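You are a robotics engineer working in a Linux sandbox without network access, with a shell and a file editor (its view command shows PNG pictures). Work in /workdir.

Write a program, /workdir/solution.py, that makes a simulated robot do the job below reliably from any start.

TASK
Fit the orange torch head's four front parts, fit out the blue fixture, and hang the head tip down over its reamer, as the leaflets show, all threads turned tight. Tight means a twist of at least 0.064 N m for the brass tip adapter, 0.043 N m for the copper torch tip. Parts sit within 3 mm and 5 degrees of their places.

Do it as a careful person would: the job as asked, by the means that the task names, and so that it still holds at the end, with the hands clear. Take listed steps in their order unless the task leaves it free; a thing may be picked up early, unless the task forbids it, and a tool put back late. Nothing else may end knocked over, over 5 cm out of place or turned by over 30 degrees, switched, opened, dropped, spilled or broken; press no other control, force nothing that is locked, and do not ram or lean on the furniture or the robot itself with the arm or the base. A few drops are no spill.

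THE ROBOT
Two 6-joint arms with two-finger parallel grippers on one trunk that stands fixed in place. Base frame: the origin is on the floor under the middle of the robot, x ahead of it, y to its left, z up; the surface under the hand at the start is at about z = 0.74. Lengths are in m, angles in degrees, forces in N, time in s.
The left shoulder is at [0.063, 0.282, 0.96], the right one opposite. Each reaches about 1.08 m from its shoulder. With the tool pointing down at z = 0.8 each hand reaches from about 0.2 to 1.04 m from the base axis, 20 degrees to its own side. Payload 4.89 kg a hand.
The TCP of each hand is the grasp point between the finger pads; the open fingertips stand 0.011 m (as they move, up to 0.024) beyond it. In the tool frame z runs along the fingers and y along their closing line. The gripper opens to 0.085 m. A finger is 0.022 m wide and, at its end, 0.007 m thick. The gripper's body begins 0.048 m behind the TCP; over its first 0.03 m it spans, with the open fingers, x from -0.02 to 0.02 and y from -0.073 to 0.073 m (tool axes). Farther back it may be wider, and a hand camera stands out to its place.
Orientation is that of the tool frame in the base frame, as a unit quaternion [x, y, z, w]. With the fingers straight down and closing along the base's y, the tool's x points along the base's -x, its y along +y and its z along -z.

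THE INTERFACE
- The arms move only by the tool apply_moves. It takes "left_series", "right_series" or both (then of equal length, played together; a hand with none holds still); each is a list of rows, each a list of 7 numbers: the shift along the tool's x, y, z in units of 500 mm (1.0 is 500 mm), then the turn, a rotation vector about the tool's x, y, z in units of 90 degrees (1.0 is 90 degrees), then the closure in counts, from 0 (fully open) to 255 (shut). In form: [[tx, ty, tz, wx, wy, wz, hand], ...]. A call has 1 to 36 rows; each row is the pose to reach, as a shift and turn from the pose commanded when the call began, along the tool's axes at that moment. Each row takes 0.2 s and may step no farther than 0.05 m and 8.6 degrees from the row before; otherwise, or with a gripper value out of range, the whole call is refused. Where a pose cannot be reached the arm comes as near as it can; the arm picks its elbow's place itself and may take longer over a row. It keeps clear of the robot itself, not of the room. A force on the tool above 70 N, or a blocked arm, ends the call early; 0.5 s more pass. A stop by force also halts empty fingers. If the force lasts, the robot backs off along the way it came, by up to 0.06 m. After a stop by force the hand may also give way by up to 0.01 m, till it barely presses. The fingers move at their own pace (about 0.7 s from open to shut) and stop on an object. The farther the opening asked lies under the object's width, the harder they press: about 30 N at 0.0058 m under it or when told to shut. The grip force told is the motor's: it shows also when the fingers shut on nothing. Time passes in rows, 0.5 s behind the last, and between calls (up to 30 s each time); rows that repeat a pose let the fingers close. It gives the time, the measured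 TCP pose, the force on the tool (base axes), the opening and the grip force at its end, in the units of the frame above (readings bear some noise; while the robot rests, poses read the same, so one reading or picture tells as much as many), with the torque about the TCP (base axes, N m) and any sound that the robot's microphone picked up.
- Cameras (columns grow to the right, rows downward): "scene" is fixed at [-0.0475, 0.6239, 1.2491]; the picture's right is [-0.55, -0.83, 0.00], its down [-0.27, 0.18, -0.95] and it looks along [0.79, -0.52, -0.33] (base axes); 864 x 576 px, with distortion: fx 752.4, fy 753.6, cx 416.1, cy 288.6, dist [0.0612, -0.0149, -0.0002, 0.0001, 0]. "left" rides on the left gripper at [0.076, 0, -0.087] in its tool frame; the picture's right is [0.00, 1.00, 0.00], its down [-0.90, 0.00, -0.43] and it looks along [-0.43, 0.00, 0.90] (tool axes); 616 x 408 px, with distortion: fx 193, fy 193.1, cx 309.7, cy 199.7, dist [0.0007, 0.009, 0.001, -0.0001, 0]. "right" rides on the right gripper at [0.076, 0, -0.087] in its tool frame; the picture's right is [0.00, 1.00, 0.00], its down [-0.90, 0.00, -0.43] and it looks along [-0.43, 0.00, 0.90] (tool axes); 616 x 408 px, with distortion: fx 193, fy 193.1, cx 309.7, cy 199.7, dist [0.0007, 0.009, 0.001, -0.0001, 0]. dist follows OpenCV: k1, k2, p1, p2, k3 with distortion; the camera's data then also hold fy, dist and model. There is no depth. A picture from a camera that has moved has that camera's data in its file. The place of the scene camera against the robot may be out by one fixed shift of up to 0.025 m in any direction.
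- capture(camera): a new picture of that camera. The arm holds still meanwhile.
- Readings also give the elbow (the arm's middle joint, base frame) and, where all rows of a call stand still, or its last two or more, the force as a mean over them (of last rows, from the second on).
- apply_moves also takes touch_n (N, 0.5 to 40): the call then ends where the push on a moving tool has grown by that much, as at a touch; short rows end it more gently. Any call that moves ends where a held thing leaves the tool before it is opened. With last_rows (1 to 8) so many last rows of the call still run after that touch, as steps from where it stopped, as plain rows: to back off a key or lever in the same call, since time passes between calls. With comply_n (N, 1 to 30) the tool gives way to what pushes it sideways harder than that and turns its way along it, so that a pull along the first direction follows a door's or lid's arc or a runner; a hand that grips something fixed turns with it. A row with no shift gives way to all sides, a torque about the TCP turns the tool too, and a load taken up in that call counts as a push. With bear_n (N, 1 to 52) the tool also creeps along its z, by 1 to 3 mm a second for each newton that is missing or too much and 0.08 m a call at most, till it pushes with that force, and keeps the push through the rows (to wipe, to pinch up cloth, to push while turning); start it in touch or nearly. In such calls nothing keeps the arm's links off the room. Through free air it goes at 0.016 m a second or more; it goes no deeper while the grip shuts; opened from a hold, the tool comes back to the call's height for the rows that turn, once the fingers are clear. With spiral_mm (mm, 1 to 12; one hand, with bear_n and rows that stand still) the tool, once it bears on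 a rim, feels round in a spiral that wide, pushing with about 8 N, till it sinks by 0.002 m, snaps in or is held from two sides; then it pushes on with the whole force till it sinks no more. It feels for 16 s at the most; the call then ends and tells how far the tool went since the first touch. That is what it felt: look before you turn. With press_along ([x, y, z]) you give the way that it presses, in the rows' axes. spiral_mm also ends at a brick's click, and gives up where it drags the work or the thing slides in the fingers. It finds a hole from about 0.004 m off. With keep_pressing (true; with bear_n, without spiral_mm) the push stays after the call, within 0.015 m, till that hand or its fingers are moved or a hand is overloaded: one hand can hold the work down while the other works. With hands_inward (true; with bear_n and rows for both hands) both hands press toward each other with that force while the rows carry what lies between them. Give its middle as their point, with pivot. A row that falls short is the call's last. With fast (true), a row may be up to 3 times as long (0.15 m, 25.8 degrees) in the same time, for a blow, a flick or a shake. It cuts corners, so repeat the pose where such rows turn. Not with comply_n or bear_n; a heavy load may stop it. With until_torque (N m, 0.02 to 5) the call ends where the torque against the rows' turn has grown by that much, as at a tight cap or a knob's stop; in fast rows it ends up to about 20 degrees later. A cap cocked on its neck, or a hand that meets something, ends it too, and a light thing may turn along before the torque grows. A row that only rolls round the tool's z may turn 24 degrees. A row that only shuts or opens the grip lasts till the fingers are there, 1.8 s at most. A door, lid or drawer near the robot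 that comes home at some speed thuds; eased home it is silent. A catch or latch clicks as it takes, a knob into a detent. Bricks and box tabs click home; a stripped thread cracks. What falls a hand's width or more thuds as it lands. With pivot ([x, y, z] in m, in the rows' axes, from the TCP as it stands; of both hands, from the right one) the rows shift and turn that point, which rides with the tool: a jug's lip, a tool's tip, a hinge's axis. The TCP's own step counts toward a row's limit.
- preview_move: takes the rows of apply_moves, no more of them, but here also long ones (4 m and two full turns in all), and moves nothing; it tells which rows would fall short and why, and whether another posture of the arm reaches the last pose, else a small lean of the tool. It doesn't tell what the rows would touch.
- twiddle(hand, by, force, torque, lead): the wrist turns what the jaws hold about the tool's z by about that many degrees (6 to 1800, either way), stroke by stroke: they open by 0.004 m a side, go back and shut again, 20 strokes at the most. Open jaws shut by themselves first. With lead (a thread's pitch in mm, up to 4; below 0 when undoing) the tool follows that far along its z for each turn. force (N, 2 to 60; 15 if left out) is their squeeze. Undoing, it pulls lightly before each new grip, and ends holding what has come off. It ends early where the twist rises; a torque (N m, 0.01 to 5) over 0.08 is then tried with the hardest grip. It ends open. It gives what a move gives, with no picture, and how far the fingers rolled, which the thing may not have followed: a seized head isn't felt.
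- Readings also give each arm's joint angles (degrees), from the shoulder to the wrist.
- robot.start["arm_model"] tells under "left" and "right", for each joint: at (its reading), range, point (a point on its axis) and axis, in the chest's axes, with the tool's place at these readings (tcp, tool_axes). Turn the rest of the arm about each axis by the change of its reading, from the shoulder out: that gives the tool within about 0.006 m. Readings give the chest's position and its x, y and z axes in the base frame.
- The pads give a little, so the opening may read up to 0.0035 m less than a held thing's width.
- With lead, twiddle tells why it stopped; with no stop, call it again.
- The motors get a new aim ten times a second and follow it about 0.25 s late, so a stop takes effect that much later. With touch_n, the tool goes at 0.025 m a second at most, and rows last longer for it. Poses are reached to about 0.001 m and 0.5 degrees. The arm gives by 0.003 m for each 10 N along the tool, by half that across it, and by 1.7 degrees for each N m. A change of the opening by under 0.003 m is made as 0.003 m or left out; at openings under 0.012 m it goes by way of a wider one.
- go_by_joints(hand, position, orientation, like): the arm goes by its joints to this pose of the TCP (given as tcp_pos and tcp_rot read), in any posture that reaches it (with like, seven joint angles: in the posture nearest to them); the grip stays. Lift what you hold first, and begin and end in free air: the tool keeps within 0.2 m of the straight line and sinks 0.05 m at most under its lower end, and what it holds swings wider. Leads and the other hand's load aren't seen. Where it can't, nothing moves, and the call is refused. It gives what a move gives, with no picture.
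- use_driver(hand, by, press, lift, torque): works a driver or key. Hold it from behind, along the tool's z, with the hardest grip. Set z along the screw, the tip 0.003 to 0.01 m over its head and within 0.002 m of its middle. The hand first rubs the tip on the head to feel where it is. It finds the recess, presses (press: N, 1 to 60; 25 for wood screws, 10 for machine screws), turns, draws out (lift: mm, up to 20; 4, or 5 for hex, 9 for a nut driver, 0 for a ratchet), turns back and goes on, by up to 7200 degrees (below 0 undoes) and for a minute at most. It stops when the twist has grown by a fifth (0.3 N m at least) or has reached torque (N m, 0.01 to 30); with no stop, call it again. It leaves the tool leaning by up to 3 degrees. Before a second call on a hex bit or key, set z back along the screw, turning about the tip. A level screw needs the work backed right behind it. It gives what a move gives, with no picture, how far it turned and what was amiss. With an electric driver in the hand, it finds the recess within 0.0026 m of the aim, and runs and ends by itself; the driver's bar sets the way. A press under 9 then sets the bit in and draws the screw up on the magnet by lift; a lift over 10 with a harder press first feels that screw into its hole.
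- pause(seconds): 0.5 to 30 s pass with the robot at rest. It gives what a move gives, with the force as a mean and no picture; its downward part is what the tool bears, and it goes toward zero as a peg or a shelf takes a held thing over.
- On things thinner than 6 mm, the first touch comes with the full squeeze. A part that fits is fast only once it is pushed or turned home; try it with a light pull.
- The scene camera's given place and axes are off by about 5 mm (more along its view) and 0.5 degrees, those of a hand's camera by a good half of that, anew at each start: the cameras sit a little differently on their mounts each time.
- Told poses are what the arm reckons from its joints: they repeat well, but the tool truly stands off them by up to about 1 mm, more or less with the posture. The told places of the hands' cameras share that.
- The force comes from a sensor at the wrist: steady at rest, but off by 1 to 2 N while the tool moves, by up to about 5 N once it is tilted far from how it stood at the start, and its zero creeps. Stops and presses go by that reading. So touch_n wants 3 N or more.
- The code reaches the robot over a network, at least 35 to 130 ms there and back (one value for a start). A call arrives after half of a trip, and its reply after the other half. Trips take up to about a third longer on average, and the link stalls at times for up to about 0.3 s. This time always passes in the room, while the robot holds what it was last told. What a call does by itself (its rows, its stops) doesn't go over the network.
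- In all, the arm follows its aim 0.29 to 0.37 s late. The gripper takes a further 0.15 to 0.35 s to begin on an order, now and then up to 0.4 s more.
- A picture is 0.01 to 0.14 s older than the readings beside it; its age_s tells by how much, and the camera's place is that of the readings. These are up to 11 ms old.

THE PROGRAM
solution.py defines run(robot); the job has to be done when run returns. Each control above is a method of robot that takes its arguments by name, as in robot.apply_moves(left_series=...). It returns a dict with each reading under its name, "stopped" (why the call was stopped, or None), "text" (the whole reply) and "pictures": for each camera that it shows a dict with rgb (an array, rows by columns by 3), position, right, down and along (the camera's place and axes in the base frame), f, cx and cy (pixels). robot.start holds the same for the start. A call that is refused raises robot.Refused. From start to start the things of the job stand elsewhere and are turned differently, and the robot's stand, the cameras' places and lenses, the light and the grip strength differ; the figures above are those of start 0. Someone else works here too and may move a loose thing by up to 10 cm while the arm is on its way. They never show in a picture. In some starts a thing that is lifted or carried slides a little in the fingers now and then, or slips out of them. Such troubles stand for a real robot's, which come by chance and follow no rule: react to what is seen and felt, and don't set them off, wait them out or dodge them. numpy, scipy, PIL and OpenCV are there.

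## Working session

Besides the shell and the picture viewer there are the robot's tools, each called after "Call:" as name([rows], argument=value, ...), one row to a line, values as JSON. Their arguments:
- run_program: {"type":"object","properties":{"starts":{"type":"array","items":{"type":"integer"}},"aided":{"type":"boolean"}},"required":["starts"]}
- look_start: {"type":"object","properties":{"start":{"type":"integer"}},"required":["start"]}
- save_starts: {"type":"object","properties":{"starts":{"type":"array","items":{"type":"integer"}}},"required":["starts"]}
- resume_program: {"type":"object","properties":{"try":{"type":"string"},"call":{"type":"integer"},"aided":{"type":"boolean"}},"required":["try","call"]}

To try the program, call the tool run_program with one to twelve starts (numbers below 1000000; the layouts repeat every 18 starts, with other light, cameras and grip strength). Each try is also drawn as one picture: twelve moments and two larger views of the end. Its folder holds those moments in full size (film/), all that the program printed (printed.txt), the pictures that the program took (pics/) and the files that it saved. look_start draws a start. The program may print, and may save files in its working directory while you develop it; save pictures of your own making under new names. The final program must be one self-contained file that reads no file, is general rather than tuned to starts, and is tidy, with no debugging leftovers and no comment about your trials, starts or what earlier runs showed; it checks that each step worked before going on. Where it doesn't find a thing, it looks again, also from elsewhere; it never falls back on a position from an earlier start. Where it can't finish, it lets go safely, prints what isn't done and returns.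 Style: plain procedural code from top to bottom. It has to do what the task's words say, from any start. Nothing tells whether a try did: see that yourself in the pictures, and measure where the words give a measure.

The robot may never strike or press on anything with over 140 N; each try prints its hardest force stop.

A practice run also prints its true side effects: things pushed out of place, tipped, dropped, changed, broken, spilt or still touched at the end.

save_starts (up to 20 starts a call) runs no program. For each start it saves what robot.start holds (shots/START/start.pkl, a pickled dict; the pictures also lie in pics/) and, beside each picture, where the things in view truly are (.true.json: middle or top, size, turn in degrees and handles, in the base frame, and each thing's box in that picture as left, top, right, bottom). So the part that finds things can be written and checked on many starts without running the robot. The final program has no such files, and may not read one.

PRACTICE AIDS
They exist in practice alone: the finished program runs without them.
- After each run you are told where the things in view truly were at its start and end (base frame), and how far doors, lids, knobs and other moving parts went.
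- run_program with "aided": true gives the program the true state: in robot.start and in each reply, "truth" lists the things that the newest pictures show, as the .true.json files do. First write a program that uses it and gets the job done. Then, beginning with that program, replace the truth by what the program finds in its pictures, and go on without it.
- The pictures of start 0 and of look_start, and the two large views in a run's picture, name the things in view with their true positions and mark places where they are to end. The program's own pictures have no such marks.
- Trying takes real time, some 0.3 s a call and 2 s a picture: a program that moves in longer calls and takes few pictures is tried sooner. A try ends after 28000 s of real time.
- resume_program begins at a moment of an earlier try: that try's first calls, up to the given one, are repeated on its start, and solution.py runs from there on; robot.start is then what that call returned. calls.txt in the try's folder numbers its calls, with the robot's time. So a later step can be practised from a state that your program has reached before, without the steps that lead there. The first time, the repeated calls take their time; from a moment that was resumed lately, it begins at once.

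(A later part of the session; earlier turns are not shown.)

```bash
cd /workdir && cat src/a_*.py src/b_*.py
```

```text
import functools
import itertools
import math

import cv2
import numpy as np
from scipy import ndimage
from scipy.spatial.transform import Rotation

HANDS = ("left", "right")
MM = 0.001
EX, EY, UP = np.eye(3)
FINGERS_DOWN = np.diag([-1.0, 1.0, -1.0])
WIDEST = 0.085
TABLE = 0.74

latest = {}
arms = {}
world = {}


class Trouble(Exception):
    """A step did not work out."""


class Lost(Trouble):
    """A thing cannot be found, however long it is looked for."""


# ---------------------------------------------------------------- poses

def unit(v):
    return v / np.maximum(np.linalg.norm(v, axis=-1, keepdims=True), 1e-12)


def turn(axis, degrees):
    return Rotation.from_rotvec(np.asarray(axis, float) * np.radians(degrees)).as_matrix()


def pose(place=(0, 0, 0), axes=np.eye(3)):
    matrix = np.eye(4)
    matrix[:3, :3] = axes
    matrix[:3, 3] = place
    return matrix


def inverse(frame):
    return pose(-frame[:3, :3].T @ frame[:3, 3], frame[:3, :3].T)


def into_base(frame, points):
    return np.asarray(points, float) @ frame[:3, :3].T + frame[:3, 3]


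def into_frame(frame, points):
    return (np.asarray(points, float) - frame[:3, 3]) @ frame[:3, :3]


def shifted(frame, shift):
    return pose(frame[:3, 3] + shift, frame[:3, :3])


def nudged(frame, change):
    """The frame shifted and turned along its own axes."""
    return frame @ pose(change[:3], Rotation.from_rotvec(change[3:]).as_matrix())


def difference(start, end):
    """Shift and rotation vector from one frame to another, in the first one's axes."""
    step = inverse(start) @ end
    return np.r_[step[:3, 3], Rotation.from_matrix(step[:3, :3]).as_rotvec()]


def angle_between(a, b):
    return np.degrees(np.arccos(np.clip(unit(a) @ unit(b), -1, 1)))


def angle_about(axis, a, b):
    """Signed angle in degrees from a to b, both square to the axis."""
    return np.degrees(np.arctan2(np.sum(np.cross(a, b) * axis, -1), np.sum(a * b, -1)))


def tilt_of(frame):
    return angle_between(frame[:3, 2], UP)


def lying(frame):
    return 30 < tilt_of(frame) < 150


def spun(frame, degrees):
    return frame @ pose(axes=turn(UP, degrees))


def wrapped(degrees, period=360.0):
    return (degrees + period / 2) % period - period / 2


def tool_axes(yaw, pitch=0.0):
    """Fingers down, turned by yaw and leaning by pitch away from the camera's side."""
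    return turn(UP, yaw) @ turn(EY, -pitch) @ FINGERS_DOWN


def straight(start, end, step=0.04, degrees=7.5):
    """Poses along the straight way from start to end, without the start."""
    change = difference(start, end)
    count = int(max(1, np.ceil(np.linalg.norm(change[:3]) / step),
                    np.ceil(np.degrees(np.linalg.norm(change[3:])) / degrees)))
    return [nudged(start, change * k / count) for k in range(1, count + 1)]


# ---------------------------------------------------------------- the arms

def learn_arms(start):
    """Take the arms' joints and the cameras' mounts from the start's readings."""
    chest = pose(start["chest position"], np.array(start["chest axes"]).T)
    real = [0, 1, 3, 4, 5, 6]
    for hand in HANDS:
        model = start["arm_model"][hand]
        points = into_base(chest, np.array(model["point"])[real])
        axes = unit(np.array(model["axis"])[real] @ chest[:3, :3].T)
        tool = chest @ pose(model["tcp"], Rotation.from_matrix(np.array(model["tool_axes"]).T).as_matrix())
        arms[hand] = {
            "at": np.array(model["at"])[real], "range": np.array(model["range"])[real],
            "points": points, "axes": axes, "tool": tool,
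            "tool_length": (tool[:3, 3] - points[4]) @ tool[:3, 2],
            "offset": np.zeros(3), "correction": np.eye(4), "closure": 0, "load": None,
        }
        arms[hand]["mount"] = inverse(tool_pose(hand)) @ told_camera(start["pictures"][hand])


def told_camera(picture):
    axes = np.array([picture["right"], picture["down"], picture["along"]], float).T
    return pose(picture["position"], Rotation.from_matrix(axes).as_matrix())


def tool_pose(hand):
    return pose(latest[hand + "_tcp_pos"] + arms[hand]["offset"], Rotation.from_quat(latest[hand + "_tcp_rot"]).as_matrix())


def other(hand):
    return HANDS[1 - HANDS.index(hand)]


def link_frames(hand, joints):
    """How each link has moved from where the arm model has it."""
    arm = arms[hand]
    turns = Rotation.from_rotvec(arm["axes"] * np.radians(joints - arm["at"])[:, None]).as_matrix()
    frames, total = [], np.eye(4)
    for point, axes in zip(arm["points"], turns):
        total = total @ pose(point - axes @ point, axes)
        frames.append(total)
    return frames


def pose_at(hand, joints):
    return link_frames(hand, joints)[-1] @ arms[hand]["tool"]


def joints_for(hand, tool):
    """Joint angles for a tool pose in the arm's starting posture, or None if it is out of reach."""
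    arm = arms[hand]
    points, axes, home = arm["points"], arm["axes"], arm["tool"]
    across = axes[1]
    wrist_home = home[:3, 3] - arm["tool_length"] * home[:3, 2]
    wrist = tool[:3, 3] - arm["tool_length"] * tool[:3, 2]
    offset = across @ (wrist_home - points[0])
    flat = (wrist - points[0]) * [1, 1, 0]
    if np.linalg.norm(flat) < abs(offset) + 0.08:
        return None
    ahead = unit((wrist_home - points[0] - offset * across) * [1, 1, 0])
    first = angle_about(axes[0], offset * across + np.sqrt(flat @ flat - offset ** 2) * ahead, flat)
    back = turn(axes[0], -first)
    wrist = points[0] + back @ (wrist - points[0])
    x, z = back @ tool[:3, 0], back @ tool[:3, 2]
    if abs(across @ z) > np.cos(np.radians(14)):
        return None
    fifth_axis = unit(np.cross(across, z)) * np.sign(np.cross(across, home[:3, 2]) @ axes[4])
    bend = angle_about(across, axes[4], fifth_axis)
    bent = turn(across, bend)
    fifth = angle_about(fifth_axis, bent @ home[:3, 2], z)
    sixth = angle_about(z * np.sign(axes[5] @ home[:3, 2]), turn(fifth_axis, fifth) @ bent @ home[:3, 0], x)
    in_plane = np.eye(3) - np.outer(across, across)
    upper, fore = in_plane @ (points[2] - points[1]), in_plane @ (points[3] - points[2])
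    span = in_plane @ (wrist - bent @ (wrist_home - points[3]) - points[1])
    a, b, c = np.linalg.norm([upper, fore, span], axis=1)
    if not 0.17 < c < a + b - 0.012:
        return None
    elbow_home = angle_about(across, upper, fore)
    elbow = np.sign(elbow_home) * np.degrees(np.arccos((c * c - a * a - b * b) / (2 * a * b))) - elbow_home
    second = angle_about(across, upper + turn(across, elbow) @ fore, span)
    joints = arm["at"] + [first, second, elbow * np.sign(axes[2] @ across),
                          (bend - second - elbow) * np.sign(axes[3] @ across), fifth, sixth]
    middle = arm["range"].mean(1)
    joints = middle + wrapped(joints - middle)
    if np.any(joints < arm["range"][:, 0] + 3) or np.any(joints > arm["range"][:, 1] - 3):
        return None
    return joints


# ---------------------------------------------------------------- the fixture (mm, from the head holder's foot on the table)

PLATE = (-85, 85, -335, 50, 16)
BLOCK = (-20, 75, -227, -77, 70)
SPINDLE = (25, -120, 86.5)
STUD = (25, -197, 81.5)
RING = (47, -285, 38)
FRAME = (-43, -287, 26)
PEGS = [(-60, -90, 39), (-60, -147, 39), (-60, -204, 39)]
HOLDER = (0, 0, 27.7)
TRAY = (39, 71, 115, 215, 18)
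SOCKETS = {"head": (0, 0, 16), "torch": (0, 0, 16), "tip": (55, 190, 12), "reamer": (55, 140, 4)}


def circle(middle, radius, count=24):
    """Points of a level circle and its tangents, anticlockwise; a negative radius runs clockwise."""
    angles = np.arange(count) * 2 * np.pi / count
    spokes = np.c_[np.cos(angles), np.sin(angles), np.zeros(count)]
    return np.c_[(middle + abs(radius) * spokes) * MM, np.sign(radius) * np.cross(UP, spokes)]


def segment(start, end, count):
    start, along = np.asarray(start, float), np.subtract(end, start)
    edges = np.empty((count, 6))
    edges[:, :3] = (start + along * (np.arange(count)[:, None] + 1) / (count + 1)) * MM
    edges[:, 3:] = along / math.hypot(*along)
    return edges


def polygon(corners, count=6):
    return np.vstack([segment(a, b, count) for a, b in zip(corners, np.roll(corners, -1, 0))])


def oblong(middle, half_x, half_y):
    return middle + np.array([[1, 1, 0], [-1, 1, 0], [-1, -1, 0], [1, -1, 0]]) * [half_x, half_y, 0]


def hexagon(middle, across_flats):
    return circle(middle, across_flats / np.sqrt(3), 6)[:, :3] / MM


# All these edges have bare metal or table on their left and blue paint or shade on their right.
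FIXTURE_EDGES = np.vstack([
    circle(HOLDER, 34.1), polygon(hexagon(HOLDER, 46.7)[::-1], 3), circle(SPINDLE, -6, 12), circle(SPINDLE, 18.1),
    circle(STUD, 4.9, 8), circle(RING, 23.1), circle(RING, -19.6), *[circle(peg, 8.15, 12) for peg in PEGS],
    polygon(oblong(FRAME, 23.6, 28.65)), polygon(oblong(FRAME, 20.7, 25.7)[::-1]),
    polygon(oblong((-47, 0, 16.7), 5.25, 31.2), 4), polygon(oblong((0, -142.5, 14.6), 84.5, 192.1)[::-1], 16)])


# ---------------------------------------------------------------- the parts

# Each part is a stack of sections along its own z, in mm: from, to, radius there and there,
# colour, and number of flats (with flats, the radius is that of the circle which touches them).
SECTIONS = {
    "head": [(0, 12, 22.8, 22.8, "plain", 6), (12, 34, 27, 27, "plain", 0), (34, 50, 28, 28, "plain", 0),
             (50, 107, 26, 26, "copper", 0), (107, 118, 26, 17.6, "copper", 0), (118, 155, 12, 12, "dark", 0),
             (155, 160, 12.6, 12.6, "brass", 0), (160, 165, 12.1, 12.1, "dark", 0), (165, 171, 19, 19, "plain", 0),
             (171, 186, 10, 10, "brass", 0), (186, 194, 2.7, 2.7, "brass", 0)],
    "adapter": [(0, 32, 6, 6, "brass", 6)],
    "diffuser": [(0, 22, 10, 10, "plain", 0)],
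    "tip": [(0, 7, 2.7, 2.7, "copper", 0), (7, 22.2, 4.7, 4.7, "copper", 6), (22.2, 29, 4.3, 2.3, "copper", 0)],
    "nozzle": [(0, 11, 13, 13, "plain", 0), (11, 46, 13.4, 13.4, "copper", 0), (46, 72, 13.4, 11.5, "copper", 0)],
    "reamer": [(0, 14, 5, 5, "plain", 0), (14, 21.7, 12.4, 12.4, "dark", 0), (21.7, 37.4, 6.6, 6.6, "plain", 0)],
    "rest": [(0, 20, 26, 26, "plain", 0), (20, 85.5, 25, 25, "open", 0), (85.5, 120, 25.9, 25.9, "plain", 0)],
    "spray cup": [(0, 14, 10.9, 10.9, "brass", 0), (14, 26, 10.9, 17, "brass", 0)],
    "flask": [(0, 70, 19, 19, "plain", 0), (70, 78, 19, 10.4, "plain", 0), (78, 93, 10.8, 10.8, "red", 0)],
    "spatter cup": [(0, 34, 20, 20, "brass", 4)],
    "reserve": [(0, 46, 13.4, 13.4, "plain", 0), (46, 72, 13.4, 11.5, "plain", 0)],
}
SECTIONS["torch"] = SECTIONS["head"][:-2] + [(z0 + 171, z1 + 171, *rest) for z0, z1, *rest in SECTIONS["nozzle"]]
# The mouths of the bores: height and radius.
MOUTHS = {"adapter": [(0, 3), (32, 3)], "diffuser": [(0, 7.25), (22, 7.25)], "nozzle": [(0, 10.5), (72, 8.25)],
          "rest": [(0, 20), (120, 15.8)], "spray cup": [(0, 5.5), (26, 13.9)], "spatter cup": [(34, 17.5)],
          "reserve": [(0, 10.5), (72, 8.25)]}
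CUP_STRETCH = 5
HEAVY = ("head", "torch")
# Heights on each part's axis at which it is easiest to tell from the table.
MARKS = {"head": (80, 137, 58, 102), "adapter": (16, 4, 28), "diffuser": (11, 2, 20), "tip": (15, 8, 23), "nozzle": (40, 14, 68),
         "reamer": (18,), "rest": (100, 10, 55), "spray cup": (13, 3, 23), "flask": (86, 8, 40), "spatter cup": (17,),
         "reserve": (36, 5, 20, 52, 67), "torch": (80, 137, 58, 102)}
LYING_TILTS = {"head": [92], "torch": [92], "reamer": [90, 110, 63], "spray cup": [77]}
HUES = {"red": 2, "copper": 36, "brass": 74}
COLOURS = ["plain", "dark", *HUES]


def length_of(kind):
    return SECTIONS[kind][-1][1] * MM


def middle_of(kind, frame):
    return into_base(frame, UP * length_of(kind) / 2)


def corners_of(z, radius, flats):
    middle = np.array([0, 0, z])
    return hexagon(middle, 2 * radius) if flats == 6 else oblong(middle, radius, radius + CUP_STRETCH)


def rim(z, radius, flats):
    if flats:
        return polygon(corners_of(z, radius, flats), 2 + int(radius / 4))
    return circle(np.array([0, 0, z]), radius, int(10 + 1.3 * radius))


@functools.cache
def rims_of(kind):
    """The edges of a part that do not depend on where it is seen from."""
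    sections, found = SECTIONS[kind], []
    for below, (z0, z1, r0, r1, colour, flats), above in zip([None] + sections, sections, sections[1:] + [None]):
        if colour != "open":
            if below is None or abs(below[3] - r0) > 0.6:
                found.append(rim(z0, r0, flats))
            if above is None or abs(above[2] - r1) > 0.6 or above[4:] != (colour, flats):
                found.append(rim(z1, r1, flats))
    mouths = [rim(z, radius, 4 * (kind == "spatter cup")) for z, radius in MOUTHS.get(kind, [])]
    return np.vstack(found + mouths)


def inside(kind, points, margin=0.3):
    """Which points, given in the part's frame, lie within its outer shape."""
    x, y, z = np.moveaxis(np.asarray(points) / MM, -1, 0)
    spread = {0: np.hypot(x, y)}
    within = np.zeros(x.shape, bool)
    for z0, z1, r0, r1, _, flats in SECTIONS[kind]:
        if flats not in spread:
            spread[flats] = (np.maximum(abs(y), 0.866 * abs(x) + 0.5 * abs(y)) if flats == 6
                             else np.maximum(abs(x), abs(y) - CUP_STRETCH))
        within |= (z > z0 + 0.05) & (z < z1 - 0.05) & (spread[flats] < r0 + (r1 - r0) * (z - z0) / (z1 - z0) - margin)
    return within


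def unshaded(kind, points, eye):
    """Which points of a part its own body does not hide."""
    steps = np.array([1, 2, 4, 6, 9, 13, 18, 24, 32, 42, 55, 70, 90]) * MM
    return ~inside(kind, points[:, None] + unit(eye - points)[:, None] * steps[:, None]).any(1)


def outline(kind, eye):
    """The edges of a part that show from the eye, all in the part's frame."""
    sides = []
    ex, ey, ez = eye / MM
    for z0, z1, r0, r1, colour, flats in SECTIONS[kind]:
        count = int(1.8 * np.sqrt(z1 - z0)) - 2
        cosine = (r0 + (r1 - r0) / (z1 - z0) * (ez - z0)) / max(np.hypot(ex, ey), 1e-6)
        if flats:
            corners = corners_of(z0, r0, flats)
            facing = np.sum(np.cross(np.roll(corners, -1, 0) - corners, UP) * (eye / MM - corners), 1) > 0
            sides += [segment(corner, corner + UP * (z1 - z0), count) for corner in corners[facing != np.roll(facing, 1)]]
        elif colour != "open" and abs(cosine) < 0.97:
            for angle in np.arctan2(ey, ex) + np.array([-1, 1]) * np.arccos(cosine):
                spoke = np.array([np.cos(angle), np.sin(angle), 0])
                sides.append(segment(r0 * spoke + z0 * UP, r1 * spoke + z1 * UP, count))
    edges = np.vstack([rims_of(kind), *sides])
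    return edges[unshaded(kind, edges[:, :3], eye)]


def colour_number(colour):
    return COLOURS.index(colour) if colour in COLOURS else 0


@functools.cache
def skin_of(kind):
    """Points spread over a part's sides, and the colour at each."""
    points, colours = [], []
    for z0, z1, r0, r1, colour, flats in SECTIONS[kind]:
        rings = int(np.ceil((z1 - z0) / (4 + max(r0, r1) / 4)))
        for share in (np.arange(rings) + 0.5) / rings:
            z, radius = z0 + share * (z1 - z0), r0 + share * (r1 - r0)
            ring = polygon(corners_of(z, radius, flats), 7 - flats) if flats else circle(z * UP, radius, 10)
            points.append(ring[:, :3])
            colours += [colour_number(colour)] * len(ring)
    return np.vstack(points), np.array(colours)


@functools.cache
def hull_of(kind):
    """Balls of no size all over the part, for keeping it clear of other things."""
    points = np.vstack([skin_of(kind)[0], rims_of(kind)[::2, :3]])
    return np.c_[points, np.zeros(len(points))]


def solids_of(kind, frame):
    solids = []
    for z0, z1, r0, r1, _, flats in SECTIONS[kind]:
        across = [r0, r0 + CUP_STRETCH] if flats == 4 else [max(r0, r1) * (1.155 if flats else 1)]
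        solids.append((frame @ pose(UP * (z0 + z1) / 2 * MM), np.array(across + [(z1 - z0) / 2]) * MM))
    return solids


def box_solid(frame, x0, x1, y0, y1, top):
    return frame @ pose(np.array([x0 + x1, y0 + y1, top]) * MM / 2), np.array([x1 - x0, y1 - y0, top]) * MM / 2


def fixture_solids(frame):
    """Plate, block and tray, then what stands on them."""
    posts = [(HOLDER, 34), (SPINDLE, 19), (STUD, 5), (RING, 23)] + [(peg, 10) for peg in PEGS]
    return [box_solid(frame, *PLATE), box_solid(frame, *BLOCK), box_solid(frame, *TRAY),
            box_solid(frame, FRAME[0] - 24, FRAME[0] + 24, FRAME[1] - 29, FRAME[1] + 29, FRAME[2]),
            *[(frame @ pose(np.array([x, y, top / 2]) * MM), np.array([radius, top / 2]) * MM)
              for (x, y, top), radius in posts]]


# ---------------------------------------------------------------- the leaflets' stands (from the middle of the foot edge)

LEANING = pose((0, 0, 0), turn(EY, -62)) @ pose((0.15, 0, 0))
LEAFLET_EDGES = polygon(into_base(LEANING, oblong((0, 0, 0), 0.15, 0.21)) / MM, 12)


def leaflet_solids(frame):
    return [(frame @ LEANING @ pose((0, 0, -0.003)), np.array([0.153, 0.214, 0.006])),
            (frame @ pose((0.15, 0, 0.1), turn(EY, -22)), np.array([0.008, 0.214, 0.11]))]


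# ---------------------------------------------------------------- the steps, in the leaflets' order

# Part; its seat in the fixture's frame; from how high above the seat it has to come straight down; below what height it is
# on; how far to move aside when it lands on the rim (all mm); how hard to feel for it (N). The torch is the finished head.
JOB = [
    ("head", (0, 0, 16), 12, 5.5, 1.1, 5),
    ("adapter", (0, 0, 202), 8, 5.5, 1.1, 6),
    ("diffuser", (0, 0, 202), 32, 8, 1.1, 8),
    ("tip", (0, 0, 227), 7, 5.2, 1.1, 6),
    ("nozzle", (0, 0, 187), 69, 16, 1.1, 6),
    ("reamer", (*SPINDLE[:2], 73), 14, 6, 1.1, 8),
    ("rest", (*SPINDLE[:2], 70), 42, 8, 2, 6),
    ("spray cup", (*STUD[:2], 70), 12, 7, 1.1, 6),
    ("flask", (*RING[:2], 16), 22, 9, 1.1, 6),
    ("spatter cup", (*FRAME[:2], 16), 10, 4, 1.1, 3.5),
    *[("reserve", (*peg[:2], 16), 23, 9, 1.3, 6) for peg in PEGS],
    ("torch", (*SPINDLE[:2], 361.5), 72, 15, 3, 6),
]
# The twist (N m) to which the threads are turned, the finger opening for pressing the parts that click,
# and the part that shows where another one has to go.
THREADS = {"adapter": 0.11, "tip": 0.075}
PITCH = 1.0
CLICKS = {"diffuser": 0.0155, "nozzle": 0.0135, "spray cup": 0.024}
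GUIDES = {"adapter": "head", "diffuser": "adapter", "tip": "adapter", "nozzle": "diffuser", "torch": "rest"}
```

Call:
run_program(starts=[0,2,7,9,10,12,16,17], aided=true)

```text
start 0: the program ran to its end; ended at 926 s after 490 calls; force stops 0; side effects: ts nozzle on the floor; ts rest on the floor; ts spare1 on the floor; ts cutter was dropped, not set down; ts spare0 was dropped, not set down; ts spare2 was dropped, not set down; picture: runs/019_start0/film.png
truly, at the start (base frame, m): reamer middle [0.761, 0.333, 0.759], turned -47.0 degrees; head rest middle [0.625, -0.253, 0.8], turned 15.0 degrees; small oil flask middle [0.772, -0.245, 0.786], turned 35.0 degrees; yellow spatter cup middle [0.635, -0.097, 0.757], turned -88.0 degrees; silver reserve nozzle middle [0.655, -0.439, 0.776], turned -92.0 degrees; silver reserve nozzle middle [0.581, -0.033, 0.776], turned 162.0 degrees; silver reserve nozzle middle [0.847, -0.381, 0.776], turned 159.0 degrees; orange torch head middle [0.775, 0.185, 0.853], turned -90.0 degrees; brass spray cup middle [0.597, 0.1, 0.753], turned -115.0 degrees; brass tip adapter middle [0.664, 0.083, 0.756], turned 158.0 degrees; white gas diffuser middle [0.87, 0.283, 0.751], turned 155.0 degrees; copper torch tip middle [0.83, 0.375, 0.766], turned -90.0 degrees; copper torch nozzle middle [0.672, 0.211, 0.776], turned -141.0 degrees
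truly, at the end (base frame, m): reamer middle [0.726, 0.394, 0.753], turned -45.0 degrees; head rest middle [0.47, -0.251, 0.026], turned 21.0 degrees; small oil flask middle [0.749, -0.248, 0.786], turned 29.0 degrees; yellow spatter cup middle [0.619, -0.125, 0.76], turned -133.0 degrees; silver reserve nozzle middle [0.637, -0.421, 0.754], turned -98.0 degrees; silver reserve nozzle middle [0.277, -0.018, 0.014], turned 82.0 degrees; silver reserve nozzle middle [0.808, -0.39, 0.754], turned 92.0 degrees; orange torch head middle [0.775, 0.185, 0.853], turned -90.0 degrees; brass spray cup middle [0.563, 0.09, 0.753], turned -41.0 degrees; brass tip adapter middle [0.727, 0.077, 0.772], turned -2.0 degrees; white gas diffuser middle [0.917, 0.296, 0.75], turned -76.0 degrees; copper torch tip middle [0.729, 0.411, 0.745], turned -130.0 degrees; copper torch nozzle middle [0.622, 1.025, 0.014], turned 2.0 degrees
nozzle stopped in row 31 (left hand): the arm was blocked (forearm on something outside); the commanded pose is now t #282
rest the left arm could not get there #320
reserve the left arm could not get there #460
Not done: head, adapter, diffuser, tip, nozzle, reamer, rest, spray cup, flask, spatter cup, reserve, reserve, #490

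start 2: the program ran to its end; ended at 1015 s after 495 calls; force stops 0; side effects: ts spare0 was dropped, not set down; ts spare1 was dropped, not set down; ts spare2 was dropped, not set down; ts spray was dropped, not set down; ts nozzle was dropped, not set down; ts rest was dropped, not set down; picture: runs/019_start2/film.png
truly, at the start (base frame, m): reamer middle [0.785, 0.127, 0.753], turned -25.0 degrees; head rest middle [0.858, -0.44, 0.8], turned -8.0 degrees; small oil flask middle [0.899, -0.06, 0.786], turned -60.0 degrees; yellow spatter cup middle [0.868, -0.203, 0.757], turned -42.0 degrees; silver reserve nozzle middle [0.591, -0.387, 0.776], turned 68.0 degrees; silver reserve nozzle middle [0.686, -0.503, 0.776], turned -92.0 degrees; silver reserve nozzle middle [0.77, -0.446, 0.776], turned -48.0 degrees; orange torch head middle [0.725, 0.035, 0.853], turned -90.0 degrees; brass spray cup middle [0.59, -0.1, 0.753], turned -118.0 degrees; brass tip adapter middle [0.581, -0.189, 0.756], turned -63.0 degrees; white gas diffuser middle [0.848, -0.001, 0.751], turned 6.0 degrees; copper torch tip middle [0.81, 0.151, 0.745], turned 11.0 degrees; copper torch nozzle middle [0.624, -0.008, 0.776], turned 140.0 degrees
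truly, at the end (base frame, m): reamer middle [0.777, 0.133, 0.753], turned -32.0 degrees; head rest middle [0.794, -0.769, 0.756], turned 90.0 degrees; small oil flask middle [0.865, -0.126, 0.758], turned -17.0 degrees; yellow spatter cup middle [0.892, -0.239, 0.757], turned -73.0 degrees; silver reserve nozzle middle [0.63, -0.387, 0.754], turned 91.0 degrees; silver reserve nozzle middle [0.704, -0.513, 0.754], turned -108.0 degrees; silver reserve nozzle middle [0.697, -0.444, 0.754], turned -97.0 degrees; orange torch head middle [0.725, 0.035, 0.853], turned -90.0 degrees; brass spray cup middle [0.539, -0.003, 0.753], turned 146.0 degrees; brass tip adapter middle [0.58, -0.192, 0.756], turned -80.0 degrees; white gas diffuser middle [0.882, 0.033, 0.751], turned 19.0 degrees; copper torch tip middle [0.81, 0.151, 0.745], turned 11.0 degrees; copper torch nozzle middle [0.615, -0.008, 0.776], turned 124.0 degrees
tip the fingers met something #263
Not done: head, adapter, diffuser, tip, nozzle, reamer, rest, spray cup, flask, spatter cup, reserve, reserve, #495

start 7: the program ran to its end; ended at 881 s after 468 calls; force stops 0; side effects: ts spray was dropped, not set down; ts spare1 was dropped, not set down; ts nozzle was dropped, not set down; ts cutter was dropped, not set down; ts rest was dropped, not set down; picture: runs/019_start7/film.png
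truly, at the start (base frame, m): reamer middle [0.697, 0.23, 0.752], turned 21.0 degrees; head rest middle [0.545, -0.33, 0.8], turned 79.0 degrees; small oil flask middle [0.455, -0.358, 0.786], turned -136.0 degrees; yellow spatter cup middle [0.647, -0.262, 0.757], turned 151.0 degrees; silver reserve nozzle middle [0.789, -0.04, 0.776], turned 81.0 degrees; silver reserve nozzle middle [0.731, -0.296, 0.776], turned 114.0 degrees; silver reserve nozzle middle [0.637, -0.445, 0.776], turned 121.0 degrees; orange torch head middle [0.625, 0.135, 0.853], turned -90.0 degrees; brass spray cup middle [0.432, -0.082, 0.753], turned -24.0 degrees; brass tip adapter middle [0.812, 0.207, 0.756], turned 97.0 degrees; white gas diffuser middle [0.502, 0.054, 0.751], turned -140.0 degrees; copper torch tip middle [0.68, 0.325, 0.766], turned -90.0 degrees; copper torch nozzle middle [0.513, 0.249, 0.776], turned -80.0 degrees; torch head leaflet middle [0.96, 0.33, 0.873], turned -89.0 degrees
truly, at the end (base frame, m): reamer middle [0.806, 0.241, 0.753], turned 96.0 degrees; head rest middle [0.416, -0.296, 0.766], turned 80.0 degrees; small oil flask middle [0.411, -0.405, 0.759], turned 135.0 degrees; yellow spatter cup middle [0.606, -0.348, 0.757], turned 113.0 degrees; silver reserve nozzle middle [0.844, -0.05, 0.754], turned 82.0 degrees; silver reserve nozzle middle [0.681, -0.267, 0.754], turned -92.0 degrees; silver reserve nozzle middle [0.584, -0.443, 0.754], turned 82.0 degrees; orange torch head middle [0.625, 0.135, 0.853], turned -90.0 degrees; brass spray cup middle [0.432, -0.069, 0.753], turned 0.0 degrees; brass tip adapter middle [0.785, 0.22, 0.746], turned 81.0 degrees; white gas diffuser middle [0.529, 0.039, 0.751], turned -124.0 degrees;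 copper torch tip middle [0.556, 0.338, 0.745], turned 83.0 degrees; copper torch nozzle middle [0.455, 0.249, 0.754], turned -77.0 degrees
spatter cup it is no longer where it was #380
Not done: head, adapter, diffuser, tip, nozzle, reamer, rest, spray cup, flask, spatter cup, reserve, reserve, #468

start 9: the program ran to its end; ended at 1034 s after 501 calls; force stops 0; side effects: ts stock on the floor; ts spare0 on the floor; ts oil was dropped, not set down; ts spray was dropped, not set down; ts spare2 was dropped, not set down; ts spare1 was dropped, not set down; picture: runs/019_start9/film.png
truly, at the start (base frame, m): reamer middle [0.79, 0.221, 0.759], turned 129.0 degrees; head rest middle [0.888, -0.003, 0.8], turned -54.0 degrees; small oil flask middle [0.751, -0.278, 0.786], turned -110.0 degrees; yellow spatter cup middle [0.843, -0.271, 0.757], turned 0.0 degrees; silver reserve nozzle middle [0.629, 0.072, 0.776], turned 137.0 degrees; silver reserve nozzle middle [0.63, -0.159, 0.776], turned -119.0 degrees; silver reserve nozzle middle [0.613, -0.001, 0.776], turned 168.0 degrees; orange torch head middle [0.775, 0.135, 0.853], turned -90.0 degrees; brass spray cup middle [0.816, -0.326, 0.753], turned -98.0 degrees; brass tip adapter middle [0.567, 0.179, 0.756], turned 93.0 degrees; white gas diffuser middle [0.638, 0.196, 0.751], turned 5.0 degrees; copper torch tip middle [0.83, 0.325, 0.766], turned -90.0 degrees; copper torch nozzle middle [0.764, 0.457, 0.776], turned 82.0 degrees
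truly, at the end (base frame, m): reamer middle [0.792, 0.247, 0.753], turned -7.0 degrees; head rest middle [0.946, -0.026, 0.766], turned -89.0 degrees; small oil flask middle [0.829, -0.342, 0.758], turned 78.0 degrees; yellow spatter cup middle [0.863, -0.226, 0.757], turned -16.0 degrees; silver reserve nozzle middle [0.293, 0.326, 0.014], turned -140.0 degrees; silver reserve nozzle middle [0.673, -0.217, 0.754], turned -151.0 degrees; silver reserve nozzle middle [0.626, 0.012, 0.754], turned 105.0 degrees; orange torch head middle [0.775, 0.135, 0.853], turned -90.0 degrees; brass spray cup middle [0.841, -0.264, 0.753], turned 29.0 degrees; brass tip adapter middle [0.406, 0.314, 0.006], turned -109.0 degrees; white gas diffuser middle [0.671, 0.135, 0.751], turned -31.0 degrees; copper torch tip middle [0.802, 0.294, 0.745], turned 48.0 degrees; copper torch nozzle middle [0.813, 0.463, 0.754], turned 91.0 degrees
adapter the left arm could not get there #230
Not done: head, adapter, diffuser, tip, nozzle, reamer, rest, spray cup, flask, spatter cup, reserve, reserve, #501

start 10: the program ran to its end; ended at 986 s after 518 calls; force stops 0; side effects: ts rest on the floor; ts rest was dropped, not set down; ts cutter was dropped, not set down; ts spare1 was dropped, not set down; ts spray was dropped, not set down; ts nozzle was dropped, not set down; picture: runs/019_start10/film.png
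truly, at the start (base frame, m): reamer middle [0.735, 0.336, 0.759], turned -141.0 degrees; head rest middle [0.528, -0.229, 0.8], turned 93.0 degrees; small oil flask middle [0.848, 0.09, 0.786], turned 2.0 degrees; yellow spatter cup middle [0.589, -0.406, 0.757], turned 109.0 degrees; silver reserve nozzle middle [0.544, -0.059, 0.776], turned 99.0 degrees; silver reserve nozzle middle [0.79, -0.125, 0.776], turned 107.0 degrees; silver reserve nozzle middle [0.521, -0.429, 0.776], turned -6.0 degrees; orange torch head middle [0.675, 0.235, 0.853], turned -90.0 degrees; brass spray cup middle [0.656, -0.159, 0.753], turned 90.0 degrees; brass tip adapter middle [0.58, 0.334, 0.756], turned -83.0 degrees; white gas diffuser middle [0.561, 0.52, 0.751], turned -137.0 degrees; copper torch tip middle [0.73, 0.425, 0.766], turned -90.0 degrees; copper torch nozzle middle [0.805, 0.297, 0.776], turned -146.0 degrees
truly, at the end (base frame, m): reamer middle [0.775, 0.3, 0.753], turned 138.0 degrees; head rest middle [0.414, -0.277, 0.026], turned 55.0 degrees; small oil flask middle [0.911, 0.109, 0.759], turned -83.0 degrees; yellow spatter cup middle [0.59, -0.391, 0.757], turned 101.0 degrees; silver reserve nozzle middle [0.541, -0.06, 0.754], turned 84.0 degrees; silver reserve nozzle middle [0.816, -0.056, 0.754], turned -39.0 degrees; silver reserve nozzle middle [0.517, -0.393, 0.754], turned -3.0 degrees; orange torch head middle [0.675, 0.235, 0.853], turned -90.0 degrees; brass spray cup middle [0.577, -0.14, 0.754], turned 76.0 degrees; brass tip adapter middle [0.504, 0.397, 0.746], turned -149.0 degrees; white gas diffuser middle [0.844, 0.632, 0.75], turned -73.0 degrees; copper torch tip middle [0.784, 0.409, 0.745], turned 76.0 degrees; copper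 torch nozzle middle [0.745, 0.337, 0.753], turned 90.0 degrees
rest the right arm could not get there #336
Not done: head, adapter, diffuser, tip, nozzle, reamer, rest, spray cup, flask, spatter cup, reserve, reserve, #518

start 12: the program ran to its end; ended at 479 s after 296 calls; force stops 0; side effects: ts nozzle on the floor; picture: runs/019_start12/film.png
truly, at the start (base frame, m): reamer middle [0.821, 0.227, 0.752], turned 24.0 degrees; head rest middle [0.568, -0.106, 0.8], turned -55.0 degrees; small oil flask middle [0.828, -0.344, 0.786], turned 178.0 degrees; yellow spatter cup middle [0.617, -0.428, 0.757], turned 172.0 degrees; silver reserve nozzle middle [0.756, -0.294, 0.776], turned 147.0 degrees; silver reserve nozzle middle [0.666, -0.018, 0.776], turned 146.0 degrees; silver reserve nozzle middle [0.577, -0.234, 0.776], turned 54.0 degrees; orange torch head middle [0.775, 0.135, 0.853], turned -90.0 degrees; brass spray cup middle [0.698, -0.426, 0.753], turned -70.0 degrees; brass tip adapter middle [0.96, 0.05, 0.756], turned 154.0 degrees; white gas diffuser middle [0.891, 0.216, 0.751], turned 105.0 degrees; copper torch tip middle [0.809, 0.36, 0.754], turned 18.0 degrees; copper torch nozzle middle [0.608, 0.188, 0.776], turned 166.0 degrees
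truly, at the end (base frame, m): reamer middle [0.821, 0.227, 0.752], turned 24.0 degrees; head rest middle [0.568, -0.106, 0.8], turned -55.0 degrees; small oil flask middle [0.828, -0.344, 0.786], turned 178.0 degrees; yellow spatter cup middle [0.617, -0.428, 0.757], turned 172.0 degrees; silver reserve nozzle middle [0.756, -0.294, 0.776], turned 147.0 degrees; silver reserve nozzle middle [0.666, -0.018, 0.776], turned 146.0 degrees; silver reserve nozzle middle [0.577, -0.234, 0.776], turned 54.0 degrees; orange torch head middle [0.775, 0.135, 0.853], turned -90.0 degrees; brass spray cup middle [0.698, -0.426, 0.753], turned -70.0 degrees; white gas diffuser middle [0.932, 0.206, 0.751], turned 69.0 degrees; copper torch tip middle [0.831, 0.36, 0.745], turned -77.0 degrees; copper torch nozzle middle [0.139, 0.542, 0.014], turned 88.0 degrees
nozzle stopped in row 36 (left hand): the arm was blocked; the commanded pose is now the measured one #287
reamer the left arm could not get there #288
rest the left arm could not get there #289
spray cup the left arm could not get there #290
flask the left arm could not get there #291
spatter cup the left arm could not get there #292
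reserve the left arm could not get there #293
reserve the left arm could not get there #294
reserve the left arm could not get there #295
While clearing the hands: the left arm could not get there #296
Not done: head, adapter, diffuser, tip, nozzle, reamer, rest, spray cup, flask, spatter cup, reserve, reserve, #296

start 16: the program ran to its end; ended at 872 s after 470 calls; force stops 0; side effects: ts diffuser on the floor; ts spare0 on the floor; ts oil was dropped, not set down; ts nozzle was dropped, not set down; ts spare0 was dropped, not set down; ts spare2 was dropped, not set down; picture: runs/019_start16/film.png
truly, at the start (base frame, m): reamer middle [0.797, 0.187, 0.759], turned 52.0 degrees; head rest middle [0.545, -0.296, 0.8], turned -10.0 degrees; small oil flask middle [0.778, -0.44, 0.786], turned -108.0 degrees; yellow spatter cup middle [0.548, -0.422, 0.757], turned 97.0 degrees; silver reserve nozzle middle [0.537, -0.491, 0.776], turned 147.0 degrees; silver reserve nozzle middle [0.58, -0.201, 0.776], turned -108.0 degrees; silver reserve nozzle middle [0.826, -0.278, 0.776], turned 137.0 degrees; orange torch head middle [0.725, 0.085, 0.853], turned -90.0 degrees; brass spray cup middle [0.627, -0.396, 0.753], turned -79.0 degrees; brass tip adapter middle [0.566, 0.034, 0.756], turned -113.0 degrees; white gas diffuser middle [0.651, 0.261, 0.751], turned -152.0 degrees; copper torch tip middle [0.78, 0.275, 0.766], turned -90.0 degrees; copper torch nozzle middle [0.7, 0.417, 0.776], turned 43.0 degrees
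truly, at the end (base frame, m): head rest middle [0.627, -0.393, 0.766], turned -131.0 degrees; small oil flask middle [0.747, -0.434, 0.758], turned -103.0 degrees; yellow spatter cup middle [0.586, -0.44, 0.765], turned 132.0 degrees; silver reserve nozzle middle [0.483, -0.489, 0.014], turned 93.0 degrees; silver reserve nozzle middle [0.534, -0.177, 0.754], turned -131.0 degrees; silver reserve nozzle middle [0.872, -0.243, 0.754], turned -84.0 degrees; orange torch head middle [0.725, 0.085, 0.853], turned -90.0 degrees; brass spray cup middle [0.613, -0.414, 0.753], turned -87.0 degrees; brass tip adapter middle [0.554, 0.031, 0.746], turned -116.0 degrees; white gas diffuser middle [0.717, 0.261, 0.01], turned -80.0 degrees; copper torch nozzle middle [0.926, 0.471, 0.754], turned 103.0 degrees
reserve the right arm could not get there #469
Not done: head, adapter, diffuser, tip, nozzle, reamer, rest, spray cup, flask, spatter cup, reserve, reserve, #470

start 17: the program ran to its end; ended at 1085 s after 542 calls; force stops 0; side effects: ts oil was dropped, not set down; ts nozzle was dropped, not set down; ts cutter was dropped, not set down; ts spare1 was dropped, not set down; ts spray was dropped, not set down; ts spare0 was dropped, not set down; picture: runs/019_start17/film.png
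truly, at the start (base frame, m): reamer middle [0.78, 0.199, 0.759], turned -13.0 degrees; head rest middle [0.823, -0.313, 0.8], turned -66.0 degrees; small oil flask middle [0.622, -0.474, 0.786], turned -5.0 degrees; yellow spatter cup middle [0.623, -0.301, 0.757], turned 28.0 degrees; silver reserve nozzle middle [0.715, -0.325, 0.776], turned 84.0 degrees; silver reserve nozzle middle [0.548, -0.052, 0.776], turned 177.0 degrees; silver reserve nozzle middle [0.598, -0.035, 0.776], turned -148.0 degrees; orange torch head middle [0.725, 0.135, 0.853], turned -90.0 degrees; brass spray cup middle [0.548, -0.32, 0.753], turned -132.0 degrees; brass tip adapter middle [0.888, 0.066, 0.756], turned 24.0 degrees; white gas diffuser middle [0.603, 0.049, 0.751], turned 0.0 degrees; copper torch tip middle [0.786, 0.365, 0.754], turned 0.0 degrees; copper torch nozzle middle [0.633, 0.257, 0.776], turned 114.0 degrees
truly, at the end (base frame, m): reamer middle [0.878, 0.368, 0.753], turned -31.0 degrees; head rest middle [0.829, -0.31, 0.8], turned -71.0 degrees; small oil flask middle [0.535, -0.495, 0.758], turned 117.0 degrees; yellow spatter cup middle [0.597, -0.303, 0.757], turned 34.0 degrees; silver reserve nozzle middle [0.697, -0.328, 0.754], turned 80.0 degrees; silver reserve nozzle middle [0.516, -0.086, 0.754], turned 143.0 degrees; silver reserve nozzle middle [0.575, -0.009, 0.754], turned 12.0 degrees; orange torch head middle [0.725, 0.135, 0.853], turned -90.0 degrees; brass spray cup middle [0.548, -0.296, 0.753], turned -157.0 degrees; brass tip adapter middle [0.896, 0.059, 0.746], turned 138.0 degrees; white gas diffuser middle [0.649, 0.026, 0.766], turned 77.0 degrees; copper torch tip middle [0.784, 0.37, 0.754], turned -31.0 degrees; copper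 torch nozzle middle [0.686, 0.275, 0.754], turned 103.0 degrees
Not done: head, adapter, diffuser, tip, nozzle, reamer, rest, spray cup, flask, spatter cup, reserve, reserve, #542
```

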